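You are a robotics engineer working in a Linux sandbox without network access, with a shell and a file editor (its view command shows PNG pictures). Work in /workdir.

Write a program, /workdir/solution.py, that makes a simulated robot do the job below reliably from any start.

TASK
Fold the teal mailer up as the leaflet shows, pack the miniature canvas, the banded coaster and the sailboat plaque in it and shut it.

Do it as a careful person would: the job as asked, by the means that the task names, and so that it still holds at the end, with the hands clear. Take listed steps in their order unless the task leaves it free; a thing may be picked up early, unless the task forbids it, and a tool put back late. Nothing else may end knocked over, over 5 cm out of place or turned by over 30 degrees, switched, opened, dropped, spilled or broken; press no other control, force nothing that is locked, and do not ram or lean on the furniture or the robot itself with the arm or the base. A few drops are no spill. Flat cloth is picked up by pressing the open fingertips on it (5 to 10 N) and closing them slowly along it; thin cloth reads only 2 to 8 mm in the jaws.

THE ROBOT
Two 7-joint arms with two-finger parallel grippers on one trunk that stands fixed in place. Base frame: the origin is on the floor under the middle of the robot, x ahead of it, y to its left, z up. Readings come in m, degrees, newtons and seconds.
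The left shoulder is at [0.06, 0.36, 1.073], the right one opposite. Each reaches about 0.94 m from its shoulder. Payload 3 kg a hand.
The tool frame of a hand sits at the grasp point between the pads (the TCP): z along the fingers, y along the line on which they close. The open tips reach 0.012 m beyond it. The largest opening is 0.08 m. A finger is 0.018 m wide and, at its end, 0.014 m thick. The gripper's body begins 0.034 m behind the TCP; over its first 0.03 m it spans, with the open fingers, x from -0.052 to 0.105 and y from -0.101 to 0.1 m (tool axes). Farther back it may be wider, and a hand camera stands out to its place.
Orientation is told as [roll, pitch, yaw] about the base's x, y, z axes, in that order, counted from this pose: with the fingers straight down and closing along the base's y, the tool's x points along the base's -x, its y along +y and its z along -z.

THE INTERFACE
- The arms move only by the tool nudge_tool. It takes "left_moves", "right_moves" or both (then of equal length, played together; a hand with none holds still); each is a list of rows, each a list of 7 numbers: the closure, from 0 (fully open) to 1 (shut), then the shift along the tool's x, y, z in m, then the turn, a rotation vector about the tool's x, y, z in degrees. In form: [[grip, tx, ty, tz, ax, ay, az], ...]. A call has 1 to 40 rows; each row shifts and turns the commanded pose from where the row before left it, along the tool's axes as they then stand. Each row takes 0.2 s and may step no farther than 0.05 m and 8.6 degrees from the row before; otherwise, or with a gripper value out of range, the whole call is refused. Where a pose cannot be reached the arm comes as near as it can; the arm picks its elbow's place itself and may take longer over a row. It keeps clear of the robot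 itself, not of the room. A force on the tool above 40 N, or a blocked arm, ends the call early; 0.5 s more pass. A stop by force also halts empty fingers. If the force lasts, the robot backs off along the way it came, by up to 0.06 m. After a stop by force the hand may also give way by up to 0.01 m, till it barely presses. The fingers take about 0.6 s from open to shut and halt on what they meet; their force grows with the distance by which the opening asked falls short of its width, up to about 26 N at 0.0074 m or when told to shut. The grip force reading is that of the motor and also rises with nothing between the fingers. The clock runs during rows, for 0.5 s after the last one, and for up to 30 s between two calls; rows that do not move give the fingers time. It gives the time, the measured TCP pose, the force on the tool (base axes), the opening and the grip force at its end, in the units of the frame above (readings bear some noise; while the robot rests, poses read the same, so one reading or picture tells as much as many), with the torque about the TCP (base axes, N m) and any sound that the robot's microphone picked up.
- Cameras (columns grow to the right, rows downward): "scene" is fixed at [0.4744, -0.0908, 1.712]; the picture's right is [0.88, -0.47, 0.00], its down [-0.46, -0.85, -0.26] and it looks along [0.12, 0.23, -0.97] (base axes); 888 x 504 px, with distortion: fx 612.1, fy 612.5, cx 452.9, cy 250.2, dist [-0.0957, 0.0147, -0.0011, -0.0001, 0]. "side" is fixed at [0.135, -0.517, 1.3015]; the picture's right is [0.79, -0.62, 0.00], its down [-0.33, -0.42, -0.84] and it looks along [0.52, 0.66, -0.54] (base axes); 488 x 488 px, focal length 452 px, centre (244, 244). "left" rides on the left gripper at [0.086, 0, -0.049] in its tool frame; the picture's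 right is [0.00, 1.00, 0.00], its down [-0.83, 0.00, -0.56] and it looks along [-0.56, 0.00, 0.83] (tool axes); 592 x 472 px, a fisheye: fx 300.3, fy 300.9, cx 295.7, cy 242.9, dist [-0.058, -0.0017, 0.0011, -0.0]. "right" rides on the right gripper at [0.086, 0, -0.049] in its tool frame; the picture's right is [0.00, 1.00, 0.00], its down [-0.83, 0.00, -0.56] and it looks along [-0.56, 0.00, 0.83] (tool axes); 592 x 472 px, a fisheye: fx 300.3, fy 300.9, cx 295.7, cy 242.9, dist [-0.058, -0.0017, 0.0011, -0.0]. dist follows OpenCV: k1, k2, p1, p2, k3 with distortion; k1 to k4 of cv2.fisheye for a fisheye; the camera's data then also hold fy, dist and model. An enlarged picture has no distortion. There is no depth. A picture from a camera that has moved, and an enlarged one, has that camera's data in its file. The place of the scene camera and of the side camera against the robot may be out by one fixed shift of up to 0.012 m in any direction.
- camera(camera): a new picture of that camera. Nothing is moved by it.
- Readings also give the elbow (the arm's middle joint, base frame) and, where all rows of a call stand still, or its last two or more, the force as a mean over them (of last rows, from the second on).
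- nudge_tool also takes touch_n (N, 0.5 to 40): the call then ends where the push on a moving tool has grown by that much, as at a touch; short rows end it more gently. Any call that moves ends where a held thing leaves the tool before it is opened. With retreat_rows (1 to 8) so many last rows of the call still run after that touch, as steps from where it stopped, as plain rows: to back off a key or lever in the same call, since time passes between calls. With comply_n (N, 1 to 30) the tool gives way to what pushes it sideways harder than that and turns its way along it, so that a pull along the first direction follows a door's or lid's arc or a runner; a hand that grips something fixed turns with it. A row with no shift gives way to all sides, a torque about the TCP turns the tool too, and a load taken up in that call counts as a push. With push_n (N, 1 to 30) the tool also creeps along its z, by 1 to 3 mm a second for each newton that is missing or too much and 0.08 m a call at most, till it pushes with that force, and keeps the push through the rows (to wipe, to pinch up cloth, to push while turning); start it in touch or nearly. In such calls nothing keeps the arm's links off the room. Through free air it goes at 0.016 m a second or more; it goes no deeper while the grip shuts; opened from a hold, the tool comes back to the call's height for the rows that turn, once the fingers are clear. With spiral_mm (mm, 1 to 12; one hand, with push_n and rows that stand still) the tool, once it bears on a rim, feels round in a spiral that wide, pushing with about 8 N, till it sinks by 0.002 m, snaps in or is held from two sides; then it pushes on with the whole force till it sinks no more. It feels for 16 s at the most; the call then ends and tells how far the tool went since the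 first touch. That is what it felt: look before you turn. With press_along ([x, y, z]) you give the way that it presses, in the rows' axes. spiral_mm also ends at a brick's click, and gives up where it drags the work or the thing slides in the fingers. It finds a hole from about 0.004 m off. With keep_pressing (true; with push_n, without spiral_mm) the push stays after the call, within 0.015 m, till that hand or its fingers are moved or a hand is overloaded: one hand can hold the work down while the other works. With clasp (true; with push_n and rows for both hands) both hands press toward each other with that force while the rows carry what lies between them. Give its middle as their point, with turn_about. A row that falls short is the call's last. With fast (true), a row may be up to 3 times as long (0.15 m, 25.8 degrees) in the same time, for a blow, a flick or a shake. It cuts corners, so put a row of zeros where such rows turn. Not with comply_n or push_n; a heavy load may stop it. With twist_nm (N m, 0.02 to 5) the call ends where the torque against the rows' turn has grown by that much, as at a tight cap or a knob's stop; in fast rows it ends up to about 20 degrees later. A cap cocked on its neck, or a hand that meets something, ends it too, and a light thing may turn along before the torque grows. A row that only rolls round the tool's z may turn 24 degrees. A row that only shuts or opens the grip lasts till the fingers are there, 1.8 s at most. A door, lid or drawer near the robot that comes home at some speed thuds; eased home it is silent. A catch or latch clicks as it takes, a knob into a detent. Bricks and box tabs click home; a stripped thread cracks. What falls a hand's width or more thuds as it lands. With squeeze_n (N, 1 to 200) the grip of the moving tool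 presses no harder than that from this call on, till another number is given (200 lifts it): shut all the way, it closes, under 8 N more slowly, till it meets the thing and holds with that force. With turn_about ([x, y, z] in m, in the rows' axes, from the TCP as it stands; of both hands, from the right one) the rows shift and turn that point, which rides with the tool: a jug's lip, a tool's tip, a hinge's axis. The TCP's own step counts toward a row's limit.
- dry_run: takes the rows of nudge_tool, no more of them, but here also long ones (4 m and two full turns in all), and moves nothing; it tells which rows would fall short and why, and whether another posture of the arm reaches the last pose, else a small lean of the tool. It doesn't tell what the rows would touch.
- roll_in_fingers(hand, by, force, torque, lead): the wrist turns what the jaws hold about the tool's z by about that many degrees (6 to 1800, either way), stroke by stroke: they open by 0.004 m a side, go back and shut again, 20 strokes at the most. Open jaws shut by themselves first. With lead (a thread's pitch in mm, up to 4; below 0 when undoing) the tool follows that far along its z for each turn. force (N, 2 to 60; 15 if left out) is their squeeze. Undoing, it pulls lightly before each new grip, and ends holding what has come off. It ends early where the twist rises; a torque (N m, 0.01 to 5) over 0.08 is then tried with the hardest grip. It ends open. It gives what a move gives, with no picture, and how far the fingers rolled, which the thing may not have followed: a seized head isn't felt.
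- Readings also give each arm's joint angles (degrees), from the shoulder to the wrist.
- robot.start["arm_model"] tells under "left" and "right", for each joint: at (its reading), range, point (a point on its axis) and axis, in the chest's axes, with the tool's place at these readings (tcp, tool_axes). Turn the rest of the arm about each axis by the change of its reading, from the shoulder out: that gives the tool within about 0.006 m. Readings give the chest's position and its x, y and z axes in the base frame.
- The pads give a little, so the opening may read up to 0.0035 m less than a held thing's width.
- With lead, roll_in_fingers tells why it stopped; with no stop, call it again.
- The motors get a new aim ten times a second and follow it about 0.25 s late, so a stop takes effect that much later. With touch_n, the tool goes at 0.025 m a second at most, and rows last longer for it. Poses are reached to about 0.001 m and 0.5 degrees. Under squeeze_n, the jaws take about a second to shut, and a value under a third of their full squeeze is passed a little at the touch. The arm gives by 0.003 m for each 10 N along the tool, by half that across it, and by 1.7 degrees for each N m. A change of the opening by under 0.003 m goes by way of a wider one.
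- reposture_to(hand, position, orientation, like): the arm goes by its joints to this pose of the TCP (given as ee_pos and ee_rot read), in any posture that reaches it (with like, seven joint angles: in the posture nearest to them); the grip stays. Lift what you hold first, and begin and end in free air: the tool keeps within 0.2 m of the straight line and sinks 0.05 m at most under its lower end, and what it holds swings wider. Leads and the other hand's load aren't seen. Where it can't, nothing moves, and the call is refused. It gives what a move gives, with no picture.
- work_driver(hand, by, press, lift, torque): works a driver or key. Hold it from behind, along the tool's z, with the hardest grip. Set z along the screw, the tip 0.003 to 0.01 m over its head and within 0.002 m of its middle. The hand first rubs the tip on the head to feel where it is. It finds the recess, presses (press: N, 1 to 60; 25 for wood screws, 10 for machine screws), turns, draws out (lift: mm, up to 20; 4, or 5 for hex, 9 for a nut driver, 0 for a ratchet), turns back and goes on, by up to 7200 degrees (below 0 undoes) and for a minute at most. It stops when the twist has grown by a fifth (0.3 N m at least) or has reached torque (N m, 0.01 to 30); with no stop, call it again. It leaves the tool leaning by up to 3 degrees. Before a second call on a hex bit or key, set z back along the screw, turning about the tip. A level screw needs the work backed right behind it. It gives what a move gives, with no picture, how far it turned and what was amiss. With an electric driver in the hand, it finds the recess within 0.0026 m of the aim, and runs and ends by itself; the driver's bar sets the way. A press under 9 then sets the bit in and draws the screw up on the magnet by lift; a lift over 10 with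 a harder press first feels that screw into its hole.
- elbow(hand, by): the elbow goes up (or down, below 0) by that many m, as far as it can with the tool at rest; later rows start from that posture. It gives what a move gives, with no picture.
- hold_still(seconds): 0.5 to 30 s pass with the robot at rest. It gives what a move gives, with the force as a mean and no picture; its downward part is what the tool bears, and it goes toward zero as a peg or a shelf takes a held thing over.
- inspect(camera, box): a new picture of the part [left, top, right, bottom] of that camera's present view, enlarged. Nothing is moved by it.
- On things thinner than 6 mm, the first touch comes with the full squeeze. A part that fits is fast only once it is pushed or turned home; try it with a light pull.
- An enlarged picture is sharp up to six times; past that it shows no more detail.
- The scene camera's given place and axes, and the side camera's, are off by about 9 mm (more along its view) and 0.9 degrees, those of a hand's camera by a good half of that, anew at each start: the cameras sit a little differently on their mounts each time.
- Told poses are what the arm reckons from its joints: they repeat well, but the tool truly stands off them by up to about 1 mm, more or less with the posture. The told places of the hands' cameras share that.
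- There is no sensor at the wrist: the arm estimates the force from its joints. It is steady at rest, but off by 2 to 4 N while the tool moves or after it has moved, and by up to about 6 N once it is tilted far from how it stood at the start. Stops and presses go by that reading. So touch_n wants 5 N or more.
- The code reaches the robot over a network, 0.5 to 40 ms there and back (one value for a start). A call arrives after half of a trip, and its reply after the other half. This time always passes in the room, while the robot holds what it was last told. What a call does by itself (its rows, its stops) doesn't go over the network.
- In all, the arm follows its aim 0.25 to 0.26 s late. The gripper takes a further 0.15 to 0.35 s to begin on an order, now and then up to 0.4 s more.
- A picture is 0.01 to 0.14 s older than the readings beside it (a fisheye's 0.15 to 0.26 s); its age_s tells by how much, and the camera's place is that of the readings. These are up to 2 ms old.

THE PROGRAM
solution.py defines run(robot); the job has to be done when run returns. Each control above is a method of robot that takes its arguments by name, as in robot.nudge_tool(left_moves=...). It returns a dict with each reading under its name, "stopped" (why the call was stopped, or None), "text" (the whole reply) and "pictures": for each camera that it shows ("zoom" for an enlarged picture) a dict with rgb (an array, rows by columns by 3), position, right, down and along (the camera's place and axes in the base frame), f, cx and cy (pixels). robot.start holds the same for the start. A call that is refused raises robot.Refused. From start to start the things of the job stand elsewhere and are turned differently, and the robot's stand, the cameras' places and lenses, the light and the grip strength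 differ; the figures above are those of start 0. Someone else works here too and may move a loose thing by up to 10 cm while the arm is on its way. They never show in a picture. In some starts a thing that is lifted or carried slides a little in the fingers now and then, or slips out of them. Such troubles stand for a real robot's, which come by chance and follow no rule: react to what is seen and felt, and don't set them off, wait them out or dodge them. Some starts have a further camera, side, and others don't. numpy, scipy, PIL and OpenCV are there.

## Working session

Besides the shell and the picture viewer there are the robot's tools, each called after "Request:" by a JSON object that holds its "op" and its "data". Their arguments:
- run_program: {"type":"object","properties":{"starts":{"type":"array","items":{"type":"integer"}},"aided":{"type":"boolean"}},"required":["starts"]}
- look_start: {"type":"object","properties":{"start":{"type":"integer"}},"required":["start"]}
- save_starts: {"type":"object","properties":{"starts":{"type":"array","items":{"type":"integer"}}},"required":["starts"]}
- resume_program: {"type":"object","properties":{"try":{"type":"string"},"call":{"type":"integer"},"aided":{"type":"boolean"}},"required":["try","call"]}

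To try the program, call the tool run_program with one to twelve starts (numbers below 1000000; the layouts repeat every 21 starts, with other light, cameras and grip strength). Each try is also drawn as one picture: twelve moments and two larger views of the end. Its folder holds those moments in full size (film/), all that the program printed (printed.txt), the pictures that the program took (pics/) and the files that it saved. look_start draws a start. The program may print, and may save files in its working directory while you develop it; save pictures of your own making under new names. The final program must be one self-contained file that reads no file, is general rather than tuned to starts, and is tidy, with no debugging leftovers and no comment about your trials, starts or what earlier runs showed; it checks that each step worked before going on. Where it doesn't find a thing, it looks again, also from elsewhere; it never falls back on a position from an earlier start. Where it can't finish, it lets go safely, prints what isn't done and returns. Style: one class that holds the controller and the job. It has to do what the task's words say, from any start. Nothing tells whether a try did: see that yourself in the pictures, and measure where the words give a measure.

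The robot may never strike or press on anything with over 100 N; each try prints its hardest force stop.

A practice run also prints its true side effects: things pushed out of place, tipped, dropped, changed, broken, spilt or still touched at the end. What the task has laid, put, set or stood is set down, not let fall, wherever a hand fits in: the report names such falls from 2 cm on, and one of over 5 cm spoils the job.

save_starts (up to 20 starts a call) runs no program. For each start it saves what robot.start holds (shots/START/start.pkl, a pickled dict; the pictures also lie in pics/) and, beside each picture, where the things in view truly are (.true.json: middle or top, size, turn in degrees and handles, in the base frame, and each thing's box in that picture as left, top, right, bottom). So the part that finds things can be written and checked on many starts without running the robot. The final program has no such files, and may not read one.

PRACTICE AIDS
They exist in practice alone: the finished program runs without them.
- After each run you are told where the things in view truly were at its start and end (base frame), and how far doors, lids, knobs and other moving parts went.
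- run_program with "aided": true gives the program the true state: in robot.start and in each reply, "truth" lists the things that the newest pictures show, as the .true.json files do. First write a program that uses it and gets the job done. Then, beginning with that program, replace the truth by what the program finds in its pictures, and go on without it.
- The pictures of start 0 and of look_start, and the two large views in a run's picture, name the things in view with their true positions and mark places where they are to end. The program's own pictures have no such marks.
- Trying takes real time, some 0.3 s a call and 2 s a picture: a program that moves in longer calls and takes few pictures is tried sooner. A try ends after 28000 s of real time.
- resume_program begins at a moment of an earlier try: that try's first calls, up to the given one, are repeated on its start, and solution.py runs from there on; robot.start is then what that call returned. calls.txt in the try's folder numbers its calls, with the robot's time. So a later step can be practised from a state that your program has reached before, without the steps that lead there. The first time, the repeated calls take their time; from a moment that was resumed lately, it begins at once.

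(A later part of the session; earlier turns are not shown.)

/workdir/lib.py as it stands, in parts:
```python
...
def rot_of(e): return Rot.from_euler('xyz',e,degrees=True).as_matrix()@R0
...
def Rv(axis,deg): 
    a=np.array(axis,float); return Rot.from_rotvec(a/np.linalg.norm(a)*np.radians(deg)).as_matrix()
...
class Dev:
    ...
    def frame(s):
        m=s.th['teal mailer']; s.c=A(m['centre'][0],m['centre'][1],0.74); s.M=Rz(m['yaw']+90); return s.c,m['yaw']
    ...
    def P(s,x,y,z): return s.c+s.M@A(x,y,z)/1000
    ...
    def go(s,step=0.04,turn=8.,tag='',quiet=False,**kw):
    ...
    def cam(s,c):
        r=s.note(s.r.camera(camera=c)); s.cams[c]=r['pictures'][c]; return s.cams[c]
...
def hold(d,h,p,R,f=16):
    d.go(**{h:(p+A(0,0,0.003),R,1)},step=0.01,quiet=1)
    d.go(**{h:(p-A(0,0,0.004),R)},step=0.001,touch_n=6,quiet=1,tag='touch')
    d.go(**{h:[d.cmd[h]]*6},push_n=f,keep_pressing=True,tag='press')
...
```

```bash
cd /workdir; cat runs/015_start2/calls.txt | head -10; cat > solution.py <<'E'
import sys; sys.path.insert(0,'/workdir')
from lib import *
def run(robot):
    d=Dev(robot)
    d.cam('scene'); d.frame()
    RL=Rv([1,0,0],-15)@rot_of([0,0,-90])
    d.go(left=[(d.P(0,-150,80),rot_of([0,0,0]),1),(d.P(0,-90,60),RL,1)],tag='over')
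    hold(d,'left',d.P(0,-90,18),RL)
    RR=Rv([1,0,0],10)@rot_of([0,0,80])
    d.go(right=[(d.P(100,200,200),RR,1),(d.P(175,65,50),RR,1)],tag='over')
    d.cam('scene')
    for z in (5,-5,-15,-25,-40):
        r=d.go(right=(d.P(175,65,z+8),RR),step=0.004,touch_n=8,tag=f'down{z}')
        if r['stopped']: break
    d.cam('scene')
    d.go(right=(d.P(175,65,60),RR),tag='up')
E
```

```text
1 2.1 s nudge_tool
2 3.3 s nudge_tool
3 5.1 s nudge_tool
4 13.6 s nudge_tool
5 15.2 s nudge_tool
6 16.3 s nudge_tool
7 16.4 s camera
8 19.5 s nudge_tool
9 20.8 s nudge_tool
10 22.4 s nudge_tool
```

Request:
{"op": "resume_program", "data": {"try": "015_start2", "call": 7, "aided": true}}

```text
start 2: the program ran to its end; ended at 42 s after 14 calls; force stops 0; side effects: mailer is still touched; mailer right side is still touched; picture: runs/016_start2/film.png
truly, at the start (base frame, m): teal mailer middle [0.585, 0.11, 0.741], turned 23.0 degrees; miniature canvas middle [0.769, -0.124, 0.748], turned -76.0 degrees; teal mailer inside top [0.584, 0.114, 0.743], turned 23.0 degrees; banded coaster middle [0.613, -0.133, 0.748], turned 173.0 degrees; sailboat plaque middle [0.525, -0.132, 0.749], turned 41.0 degrees; teal mailer back wall middle [0.552, 0.189, 0.741], turned to -0.0 degrees (shut 90.0, open 0.0); teal mailer right back ear middle [0.659, 0.232, 0.741], turned to 0.0 degrees (shut 90.0, open 0.0); teal mailer lid middle [0.52, 0.267, 0.741], turned to -0.0 degrees (shut 90.0, open 0.0); teal mailer right lid wing middle [0.615, 0.307, 0.741], turned to 0.0 degrees (shut 90.0, open 0.0); teal mailer right outer wall middle [0.698, 0.157, 0.741], turned to -0.0 degrees (shut 90.0, open 0.0); teal mailer left back ear middle [0.447, 0.144, 0.741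], turned to 0.0 degrees (shut 90.0, open 0.0); teal mailer right wall top middle [0.728, 0.17, 0.741], turned to 0.0 degrees (shut 90.0, open 0.0); teal mailer left lid wing middle [0.424, 0.228, 0.741], turned to 0.0 degrees (shut 90.0, open 0.0); teal mailer tuck flap middle [0.489, 0.341, 0.741], turned to -0.0 degrees (shut 90.0, open 0.0); teal mailer front wall middle [0.618, 0.032, 0.741], turned to 0.0 degrees (shut 90.0, open 0.0); teal mailer left outer wall middle [0.472, 0.063, 0.741], turned to -0.0 degrees (shut 90.0, open 0.0)
truly, at the end (base frame, m): teal mailer middle [0.468, 0.143, 0.742], turned 77.0 degrees; miniature canvas middle [0.769, -0.124, 0.748], turned -76.0 degrees; teal mailer inside top [0.464, 0.144, 0.743], turned 77.0 degrees; banded coaster middle [0.613, -0.133, 0.748], turned 173.0 degrees; sailboat plaque middle [0.525, -0.132, 0.749], turned 41.0 degrees; teal mailer right outer wall middle [0.496, 0.262, 0.741], turned to 0.1 degrees (shut 90.0, open 0.0); teal mailer right wall top middle [0.503, 0.293, 0.741], turned to 0.0 degrees (shut 90.0, open 0.0); teal mailer left lid wing middle [0.282, 0.08, 0.724], turned to 0.0 degrees (shut 90.0, open 0.0); teal mailer right front ear middle [0.576, 0.235, 0.742], turned to 0.1 degrees (shut 90.0, open 0.0); teal mailer right back ear middle [0.412, 0.274, 0.742], turned to 1.3 degrees (shut 90.0, open 0.0); teal mailer lid middle [0.306, 0.18, 0.724], turned to -19.0 degrees (shut 90.0, open 0.0); teal mailer right inner wall middle [0.511, 0.324, 0.742], turned to 0.2 degrees (shut 90.0, open 0.0); teal mailer left back ear middle [0.36, 0.05, 0.742], turned to 0.1 degrees (shut 90.0, open 0.0); teal mailer back wall middle [0.385, 0.162, 0.742], turned to 0.0 degrees (shut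 90.0, open 0.0); teal mailer front wall middle [0.551, 0.123, 0.742], turned to 0.2 degrees (shut 90.0, open 0.0); teal mailer tuck flap middle [0.232, 0.197, 0.698], turned to -0.0 degrees (shut 90.0, open 0.0)
truly, parts that move: teal mailer back wall turns from 90 (shut) to 0 (open) degrees: -0 at the start, -0.2 to -0 on the way, 0 at the end; teal mailer right back ear turns from 90 (shut) to 0 (open) degrees: 0 at the start, -0.4 to 1.9 on the way, 1.3 at the end; teal mailer lid turns from 90 (shut) to 0 (open) degrees: -0 at the start, -41.1 to -0 on the way, -19 at the end; teal mailer right lid wing turns from 90 (shut) to 0 (open) degrees: 0 at the start, 0 to 0.2 on the way, 0.2 at the end; teal mailer right outer wall turns from 90 (shut) to 0 (open) degrees: -0 at the start, -0.3 to 0.1 on the way, 0.1 at the end; teal mailer left back ear turns from 90 (shut) to 0 (open) degrees: 0 at the start, 0 to 0.1 on the way, 0.1 at the end; teal mailer right wall top turns from 90 (shut) to 0 (open) degrees: 0 at the start, -0.1 to 0 on the way, 0 at the end; teal mailer left lid wing turns from 90 (shut) to 0 (open) degrees: 0 at the start, 0 to 0 on the way, 0 at the end
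[22.0] over | L [-0.8, -89.8, 60.6] err [-0.8, 0.2, 0.6] 0.3d F [-0.9, 0.3, 1.0] op 0.0 lid=-1 | M [0.0, 0.0, 2.0] yaw 76.0 tilt 0
[25.1] touch | L [-0.6, -89.6, 17.1] err [-0.6, 0.4, 3.1] 0.4d F [-0.9, -1.3, 0.4] op 0.0 stopped in row 6 (left hand): the force on the tool changed by as much as was asked; the commanded pose now li lid=-1 | M [0.0, 0.0, 1.0] yaw 76.0 tilt 0
[26.9] press | L [-0.8, -89.5, 16.7] err [-0.1, 0.1, -0.4] 0.2d F [5.8, -1.3, 17.2] op 0.0 lid=-1 | M [0.0, 0.0, 2.0] yaw 76.0 tilt 0
[31.6] over | R [174.4, 65.0, 50.4] err [-0.6, 0.0, 0.4] 0.2d F [0.5, 0.2, -0.2] op 0.0 lid=-1 | M [0.0, 0.0, 2.0] yaw 76.0 tilt 0
[35.0] down5 | R [174.8, 64.6, 14.5] err [-0.2, -0.4, 1.5] 0.2d F [-1.7, -1.5, 1.5] op 0.0 lid=-2 | M [0.0, 0.0, 1.0] yaw 76.0 tilt 0
[36.1] down-5 | R [174.5, 64.7, 5.0] err [-0.5, -0.3, 2.0] 0.2d F [-1.4, -0.8, 5.9] op 0.0 lid=-13 | M [0.0, 0.0, 1.0] yaw 76.0 tilt 0
[37.3] down-15 | R [174.6, 64.8, -4.9] err [-0.4, -0.2, 2.1] 0.2d F [-2.4, -0.5, 5.3] op 0.0 eRB=1 lid=-24 | M [0.0, 0.0, 1.0] yaw 76.0 tilt 0
[38.4] down-25 | R [174.6, 64.7, -14.6] err [-0.4, -0.3, 2.4] 0.2d F [-1.1, -0.7, 5.3] op 0.0 eRB=1 lid=-32 | M [0.0, 0.0, 1.0] yaw 76.0 tilt 0
[40.0] down-40 | R [176.0, 64.9, -26.6] err [1.0, -0.1, 5.4] 0.2d F [0.3, -0.7, 2.1] op 0.0 stopped in row 4 (right hand): the force on the tool changed by as much as was asked; the commanded pose now l eRB=2 lid=-41 | M [0.0, 0.0, 1.0] yaw 76.0 tilt 0
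[41.9] up | R [173.7, 64.8, 59.5] err [-1.3, -0.2, -0.5] 0.2d F [0.6, -0.9, -0.3] op 0.0 eRB=1 lid=-19 | M [-1.0, -0.0, 2.0] yaw 77.0 tilt 0
```

```bash
cd /workdir; ls; cat lib.py; cat solution.py
```

```text
__pycache__
lib.py
ortho.py
pics
rect.py
runs
sheet.py
shots
solution.py
start0
summ.py
v
import numpy as np, time, cv2
from scipy.spatial.transform import Rotation as Rot
np.set_printoptions(precision=4,suppress=True,linewidth=160)
R0=np.diag([-1.,1.,-1.])
HANDS=('left','right')
def rot_of(e): return Rot.from_euler('xyz',e,degrees=True).as_matrix()@R0
def eul_of(R): return Rot.from_matrix(R@R0).as_euler('xyz',degrees=True)
def Rv(axis,deg): 
    a=np.array(axis,float); return Rot.from_rotvec(a/np.linalg.norm(a)*np.radians(deg)).as_matrix()
def Rz(d): return Rv([0,0,1],d)
def A(*a): return np.array(a,float)
def project(pic,P):
    P=np.atleast_2d(P)-pic['position']
    x,y,z=P@pic['right'],P@pic['down'],P@pic['along']
    f=pic['f'];fy=pic.get('fy',f);d=pic.get('dist');m=pic.get('model')
    if m=='fisheye':
        r=np.hypot(x,y)+1e-12;t=np.arctan2(r,z);td=t*(1+d[0]*t**2+d[1]*t**4+d[2]*t**6+d[3]*t**8)
        a,b=x/r*td,y/r*td
    else:
        a,b=x/z,y/z
        if d is not None:
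            r2=a*a+b*b;k=1+d[0]*r2+d[1]*r2**2+d[4]*r2**3
            a,b=a*k+2*d[2]*a*b+d[3]*(r2+2*a*a),b*k+d[2]*(r2+2*b*b)+2*d[3]*a*b
    return np.c_[f*a+pic['cx'],fy*b+pic['cy']]
SHORT={'front wall':'F','back wall':'B','left outer wall':'Lo','left wall top':'Lt','left inner wall':'Li','right outer wall':'Ro','right wall top':'Rt','right inner wall':'Ri','left front ear':'eLF','left back ear':'eLB','right front ear':'eRF','right back ear':'eRB','lid':'lid','left lid wing':'wL','right lid wing':'wR','tuck flap':'tuck'}
class Dev:
    def __init__(s,robot):
        s.r=robot; s.last=robot.start; s.cams={}; s.cmd={}; s.grip={}; s.th={}
        s.cams.update(robot.start.get('pictures',{}))
        s.note(robot.start)
        for h in HANDS:
            s.cmd[h]=s.pose(h); s.grip[h]=float(np.clip(1-s.last[h+'_opening']/0.08,0,1))
            if s.grip[h]<0.01: s.grip[h]=0.
            if s.grip[h]>0.99: s.grip[h]=1.
    def note(s,r):
        if 'left_ee_pos' in r: s.last=r
        s.fresh=set()
        for t in r.get('truth',[]): s.th[t['name']]=t; s.fresh.add(t['name'])
        return r
    def pose(s,h): return np.array(s.last[h+'_ee_pos']),rot_of(s.last[h+'_ee_rot'])
    def frame(s):
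        m=s.th['teal mailer']; s.c=A(m['centre'][0],m['centre'][1],0.74); s.M=Rz(m['yaw']+90); return s.c,m['yaw']
    # mailer frame: x toward lid, y to left, z up from table (mm)
    def P(s,x,y,z): return s.c+s.M@A(x,y,z)/1000
    def loc(s,p): return s.M.T@(np.array(p)-s.c)*1000
    def rows(s,h,way,n_each):
        p,R=s.cmd[h]; out=[]; g0=s.grip[h]
        for w,n in zip(way,n_each):
            p1,R1=w[0],w[1]; g=w[2] if len(w)>2 and w[2] is not None else g0
            rv=Rot.from_matrix(R.T@R1).as_rotvec()/n; dp=(p1-p)/n
            for i in range(n):
                out.append([float(g if len(w)<4 else g0+(g-g0)*(i+1)/n),*(R.T@dp),*np.degrees(rv)])
                R=R@Rot.from_rotvec(rv).as_matrix(); p=p+dp
            g0=g
        return out,(p,R),g0
    def go(s,step=0.04,turn=8.,tag='',quiet=False,**kw):
        ways={h:kw.pop(h) for h in HANDS if h in kw}
        ways={h:(w if isinstance(w,list) else [w]) for h,w in ways.items()}
        K=max(len(w) for w in ways.values()); ns=np.ones(K,int)
        for h,w in ways.items():
            w+= [w[-1]]*(K-len(w)); p,R=s.cmd[h]
            for i,x in enumerate(w):
                ns[i]=max(ns[i],np.ceil(np.linalg.norm(x[0]-p)/step-1e-6),np.ceil(np.degrees(Rot.from_matrix(R.T@x[1]).magnitude())/turn-1e-6)); p,R=x[0],x[1]
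        rows={}
        for h,w in ways.items(): rows[h],s.cmd[h],s.grip[h]=s.rows(h,w,ns)
        for i in range(0,int(ns.sum()),40):
            r=s.note(s.r.nudge_tool(**{h+'_moves':[[float(v) for v in x] for x in rows[h][i:i+40]] for h in rows},**kw))
            if r['stopped']: break
        extra=[l for l in r['text'].split('\n') if not any(l.startswith(k) for k in ('t:','left_','right_','chest','left joints','right joints','stops so far'))]
        if not quiet or r['stopped'] or extra: s.show(tag,list(rows),extra)
        if r['stopped'] or 'push_n' in kw or 'comply_n' in kw:
            for h in rows: s.cmd[h]=s.pose(h)
        return r
    def show(s,tag,hs=HANDS,extra=()):
        r=s.last; o=f"[{r['t']:.1f}] {tag}"
        for h in hs:
            p,R=s.pose(h); e=s.M.T@(p-s.cmd[h][0])*1000; ea=np.degrees(Rot.from_matrix(R.T@s.cmd[h][1]).magnitude())
            o+=f" | {h[0].upper()} {np.round(s.loc(p),1).tolist()} err {np.round(e,1).tolist()} {ea:.1f}d F {np.round(s.M.T@r[h+'_wrist_force'],1).tolist()} op {r[h+'_opening']*1000:.1f}"
        print(o,*[e[:110] for e in extra],s.angles()); a=''
        if a: print('      ',a)
    def angles(s):
        o=''
        for k,v in SHORT.items():
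            n='teal mailer '+k
            if n in s.fresh and abs(s.th[n]['now'])>0.5: o+=f"{v}={s.th[n]['now']:.0f} "
        if 'teal mailer' in s.fresh:
            m=s.th['teal mailer']; o+=f"| M {np.round(s.loc(m['centre']),0).tolist()} yaw {m['yaw']} tilt {m.get('tilt')}"
        return o
    def cam(s,c):
        r=s.note(s.r.camera(camera=c)); s.cams[c]=r['pictures'][c]; return s.cams[c]
    def zoom(s,c,p,half):
        pic=s.cams[c]
        if c in HANDS:
            tp,R=s.pose(c); pic=dict(pic,position=tp+R@A(.086,0,-.049),right=R@A(0,1,0),down=R@A(-.8267,0,-.5626),along=R@A(-.5626,0,.8267))
        q=project(pic,p)[0]; d=np.linalg.norm(p-pic['position']); w=half/d*pic['f']
        H,W=pic['rgb'].shape[:2]
        r=s.note(s.r.inspect(camera=c,box=[int(max(0,q[0]-w)),int(max(0,q[1]-w)),int(min(W,q[0]+w)),int(min(H,q[1]+w))])); return r['pictures']['zoom']
def chain(q,L=(58,6.8,57.4)):
    a=np.radians(np.cumsum(q)); return float(np.dot(L,np.cos(a))),float(np.dot(L,np.sin(a)))
def hold(d,h,p,R,f=16):
    d.go(**{h:(p+A(0,0,0.003),R,1)},step=0.01,quiet=1)
    d.go(**{h:(p-A(0,0,0.004),R)},step=0.001,touch_n=6,quiet=1,tag='touch')
    d.go(**{h:[d.cmd[h]]*6},push_n=f,keep_pressing=True,tag='press')
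def at(d,xyz,R,c=(0,0,12.4)):
    """TCP pose that puts tool point c (mm) at mailer point xyz"""
    return d.P(*xyz)-R@A(*c)/1000,R
def drag(d,h,xy,yaw_tool,c1,dyaw,f=10,tilt=15):
    d.frame(); c0,M0=d.c.copy(),d.M.copy()
    Rl=rot_of([0,0,yaw_tool])@Rv([0,1,0],tilt)
    def pose(s,z):
        M=Rz(dyaw*s)@M0; c=c0+(A(*c1,0.74)-c0)*s
        return c+M@A(*xy,z)/1000,M@Rl,0.05
    d.go(**{h:pose(0,40)},quiet=1); d.go(**{h:pose(0,20)},step=0.01,quiet=1)
    d.go(**{h:pose(0,12)},step=0.001,touch_n=5,quiet=1)
    z=d.loc(d.pose(h)[0])[2]
    n=int(max(np.linalg.norm(pose(1,z)[0]-pose(0,z)[0])/0.008,abs(dyaw)/2))+1
    d.go(**{h:[pose(0,z)]*4+[pose(s,z) for s in np.linspace(0,1,n+1)[1:]]},push_n=f,tag='drag')
    p,R=d.cmd[h]; d.go(**{h:[(p+A(0,0,0.004),R),(p+A(0,0,0.04),R),(p+A(0,0,0.04),R)]},tag='up'); d.cmd[h]=d.pose(h)
import sys; sys.path.insert(0,'/workdir')
from lib import *
def run(robot):
    d=Dev(robot)
    d.cam('scene'); d.frame()
    RL=Rv([1,0,0],-15)@rot_of([0,0,-90])
    d.go(left=[(d.P(0,-150,80),rot_of([0,0,0]),1),(d.P(0,-90,60),RL,1)],tag='over')
    hold(d,'left',d.P(0,-90,18),RL)
    RR=Rv([1,0,0],10)@rot_of([0,0,80])
    d.go(right=[(d.P(100,200,200),RR,1),(d.P(175,65,50),RR,1)],tag='over')
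    d.cam('scene')
    for z in (5,-5,-15,-25,-40):
        r=d.go(right=(d.P(175,65,z+8),RR),step=0.004,touch_n=8,tag=f'down{z}')
        if r['stopped']: break
    d.cam('scene')
    d.go(right=(d.P(175,65,60),RR),tag='up')
```

View /workdir/start0/pics/000_scene.png

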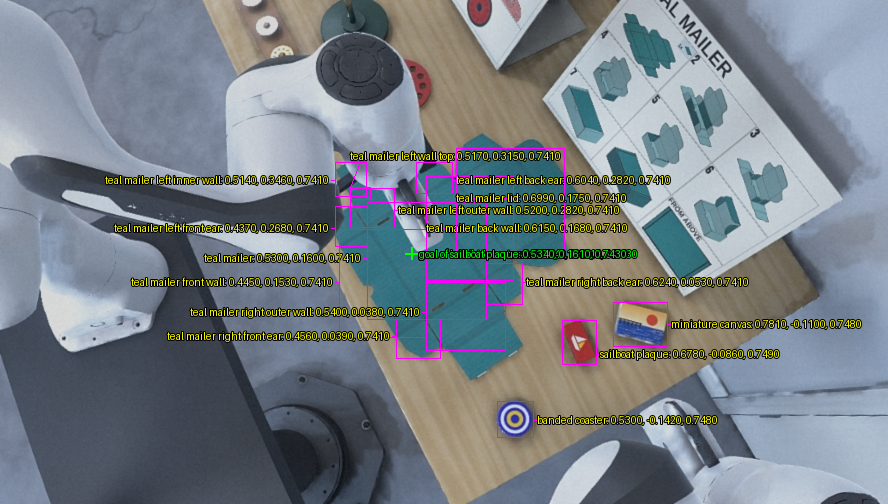

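```bash
cd /workdir; ls v runs shots/0 shots/0/pics; cat sheet.py ortho.py summ.py; cat shots/0/pics/*scene.true.json | head -150
```

```text
runs:
003_start5
004_start8
005_start8
006_start8
007_start8
008_start8
009_start8
010_start8
011_start8
012_start16
013_start8
014_start16
015_start2
016_start2

shots/0:
pics
start.pkl

shots/0/pics:
000_left.json
000_left.png
000_left.true.json
000_right.json
000_right.png
000_right.true.json
000_scene.json
000_scene.png
000_scene.true.json
000_side.json
000_side.png
000_side.true.json

v:
a.png
fing.png
leaf.png
ortho.png
rect.png
sheet0.png
sheet1.png
import pickle
from PIL import Image, ImageDraw
ims=[Image.fromarray(pickle.load(open(f'shots/{s}/start.pkl','rb'))['pictures']['scene']['rgb']) for s in range(21)]
for k in range(2):
    W=Image.new('RGB',(3*666,4*378))
    for i,im in enumerate(ims[k*12:(k+1)*12]):
        im=im.resize((666,378)); ImageDraw.Draw(im).text((5,5),str(k*12+i),fill=(255,0,0))
        W.paste(im,((i%3)*666,(i//3)*378))
    W.save(f'v/sheet{k}.png')
from lib import *
import pickle
out=[]
for s in range(21):
    d=pickle.load(open(f'shots/{s}/start.pkl','rb')); pic=d['pictures']['scene']
    X,Y=np.meshgrid(np.arange(1.0,0.2,-0.0025),np.arange(0.65,-0.4,-0.0025),indexing='ij')
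    q=project(pic,np.c_[X.ravel(),Y.ravel(),0*X.ravel()+0.74]).reshape(X.shape+(2,)).astype(np.float32)
    im=cv2.remap(pic['rgb'],q[...,0],q[...,1],cv2.INTER_LINEAR)
    for x in np.arange(0.3,1,0.1):
        for y in np.arange(-0.3,0.65,0.1): cv2.circle(im,(int((0.65-y)/0.0025),int((1-x)/0.0025)),1 if abs(y)>0.01 and abs(x-0.5)>0.01 else 2,(255,0,255),-1)
    cv2.putText(im,str(s),(5,20),0,0.7,(255,255,0),2); out.append(im)
out=[out[i] for i in (0,1,2,3,4,5,6,7,9,10,12,14,15,16,18,19)]
cv2.imwrite('v/ortho.png',np.vstack([np.hstack(out[i:i+4]) for i in range(0,16,4)])[...,::-1])
import json,glob,pickle,numpy as np
from PIL import Image, ImageDraw
for s in range(40):
    th={}
    for f in glob.glob(f'shots/{s}/pics/*.true.json'):
        for t in json.load(open(f))['things']: th[t['name']]=t
    d=pickle.load(open(f'shots/{s}/start.pkl','rb'))
    m=th.get('teal mailer')
    print(s,list(d['pictures']),'M',m['centre'],m['size'],m['yaw'],'| L',d['left_ee_pos'],d['left_ee_rot'],'R',d['right_ee_pos'],d['right_ee_rot'], d['chest position'])
    for n,t in th.items():
        if 'mailer' not in n: print('     ',n,t['centre'],t['size'],t['yaw'])
    if s<3: print([n for n in th if 'mailer' in n])
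ims=[Image.fromarray(pickle.load(open(f'shots/{s}/start.pkl','rb'))['pictures']['scene']['rgb']) for s in range(21)]
for k in range(2):
    W=Image.new('RGB',(3*666,4*378))
    for i,im in enumerate(ims[k*12:(k+1)*12]):
        im=im.resize((666,378)); ImageDraw.Draw(im).text((5,5),str(k*12+i),fill=(255,0,0))
        W.paste(im,((i%3)*666,(i//3)*378))
    W.save(f'v/sheet{k}.png')
{"time_s": 0.0, "things": [{"name": "teal mailer", "centre": [0.53, 0.16, 0.741], "size": [0.186, 0.113, 0.003], "yaw": -85.0, "tilt": 0, "foot_top_z": [0.74, 0.743], "box": [367, 202, 486, 319]}, {"name": "miniature canvas", "centre": [0.781, -0.11, 0.748], "size": [0.076, 0.052, 0.017], "yaw": -43.0, "tilt": 0, "foot_top_z": [0.74, 0.757], "box": [613, 302, 667, 346]}, {"name": "teal mailer inside", "top": [0.534, 0.161, 0.743], "size": [0.142, 0.086], "yaw": -85.0}, {"name": "banded coaster", "centre": [0.53, -0.142, 0.748], "size": [0.054, 0.054, 0.016], "yaw": 116.0, "tilt": 0, "foot_top_z": [0.74, 0.756], "box": [497, 401, 533, 437]}, {"name": "sailboat plaque", "centre": [0.678, -0.086, 0.749], "size": [0.064, 0.03, 0.018], "yaw": -98.0, "tilt": 0, "foot_top_z": [0.74, 0.758], "box": [562, 320, 596, 364]}, {"name": "teal mailer front wall", "centre": [0.445, 0.153, 0.741], "moves": "turns", "axis": [-0.08, 1.0, 0.0], "pivot": [0.474, 0.156, 0.741], "now": 0.0, "shut_open": [90.0, 0.0], "box": [339, 229, 426, 337]}, {"name": "teal mailer left outer wall", "centre": [0.52, 0.282, 0.741], "moves": "turns", "axis": [1.0, 0.08, 0.0], "pivot": [0.522, 0.253, 0.741], "now": -0.0, "shut_open": [90.0, 0.0], "box": [350, 188, 394, 227]}, {"name": "teal mailer back wall", "centre": [0.615, 0.168, 0.741], "moves": "turns", "axis": [0.08, -1.0, 0.0], "pivot": [0.586, 0.165, 0.741], "now": -0.0, "shut_open":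 [90.0, 0.0], "box": [426, 176, 513, 280]}, {"name": "teal mailer left front ear", "centre": [0.437, 0.268, 0.741], "handles": [[0.439, 0.287, 0.741]], "moves": "turns", "axis": [1.0, 0.08, 0.0], "pivot": [0.437, 0.243, 0.741], "now": -0.0, "shut_open": [90.0, 0.0], "box": [335, 206, 367, 246]}, {"name": "teal mailer left back ear", "centre": [0.604, 0.282, 0.741], "handles": [[0.599, 0.301, 0.741]], "moves": "turns", "axis": [1.0, 0.08, 0.0], "pivot": [0.608, 0.257, 0.741], "now": 0.0, "shut_open": [90.0, 0.0], "box": [416, 162, 452, 193]}, {"name": "teal mailer left wall top", "centre": [0.517, 0.315, 0.741], "moves": "turns", "axis": [1.0, 0.08, 0.0], "pivot": [0.517, 0.311, 0.741], "now": 0.0, "shut_open": [90.0, 0.0], "box": [350, 187, 370, 199]}, {"name": "teal mailer right outer wall", "centre": [0.54, 0.038, 0.741], "moves": "turns", "axis": [-1.0, -0.08, 0.0], "pivot": [0.538, 0.067, 0.741], "now": -0.0, "shut_open": [90.0, 0.0], "box": [426, 282, 505, 350]}, {"name": "teal mailer left inner wall", "centre": [0.514, 0.346, 0.741], "handles": [[0.513, 0.367, 0.741]], "moves": "turns", "axis": [1.0, 0.08, 0.0], "pivot": [0.517, 0.318, 0.741], "now": 0.0, "shut_open": [90.0, 0.0], "box": [335, 162, 366, 196]}, {"name": "teal mailer right front ear", "centre": [0.456, 0.039, 0.741], "handles": [[0.461, 0.02, 0.741]], "moves": "turns", "axis": [-1.0, -0.08, 0.0], "pivot": [0.452, 0.063, 0.741], "now": -0.0, "shut_open": [90.0, 0.0], "box": [396, 319, 440, 358]}, {"name": "teal mailer right back ear", "centre": [0.624, 0.053, 0.741], "handles": [[0.621, 0.033, 0.741]], "moves": "turns", "axis": [-1.0, -0.08, 0.0], "pivot": [0.624, 0.078, 0.741], "now": 0.0, "shut_open": [90.0, 0.0], "box": [486, 263, 522, 304]}, {"name": "teal mailer lid", "centre": [0.699, 0.175, 0.741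], "moves": "turns", "axis": [0.08, -1.0, 0.0], "pivot": [0.644, 0.17, 0.741], "now": -0.0, "shut_open": [90.0, 0.0], "box": [456, 148, 564, 257]}]}
```

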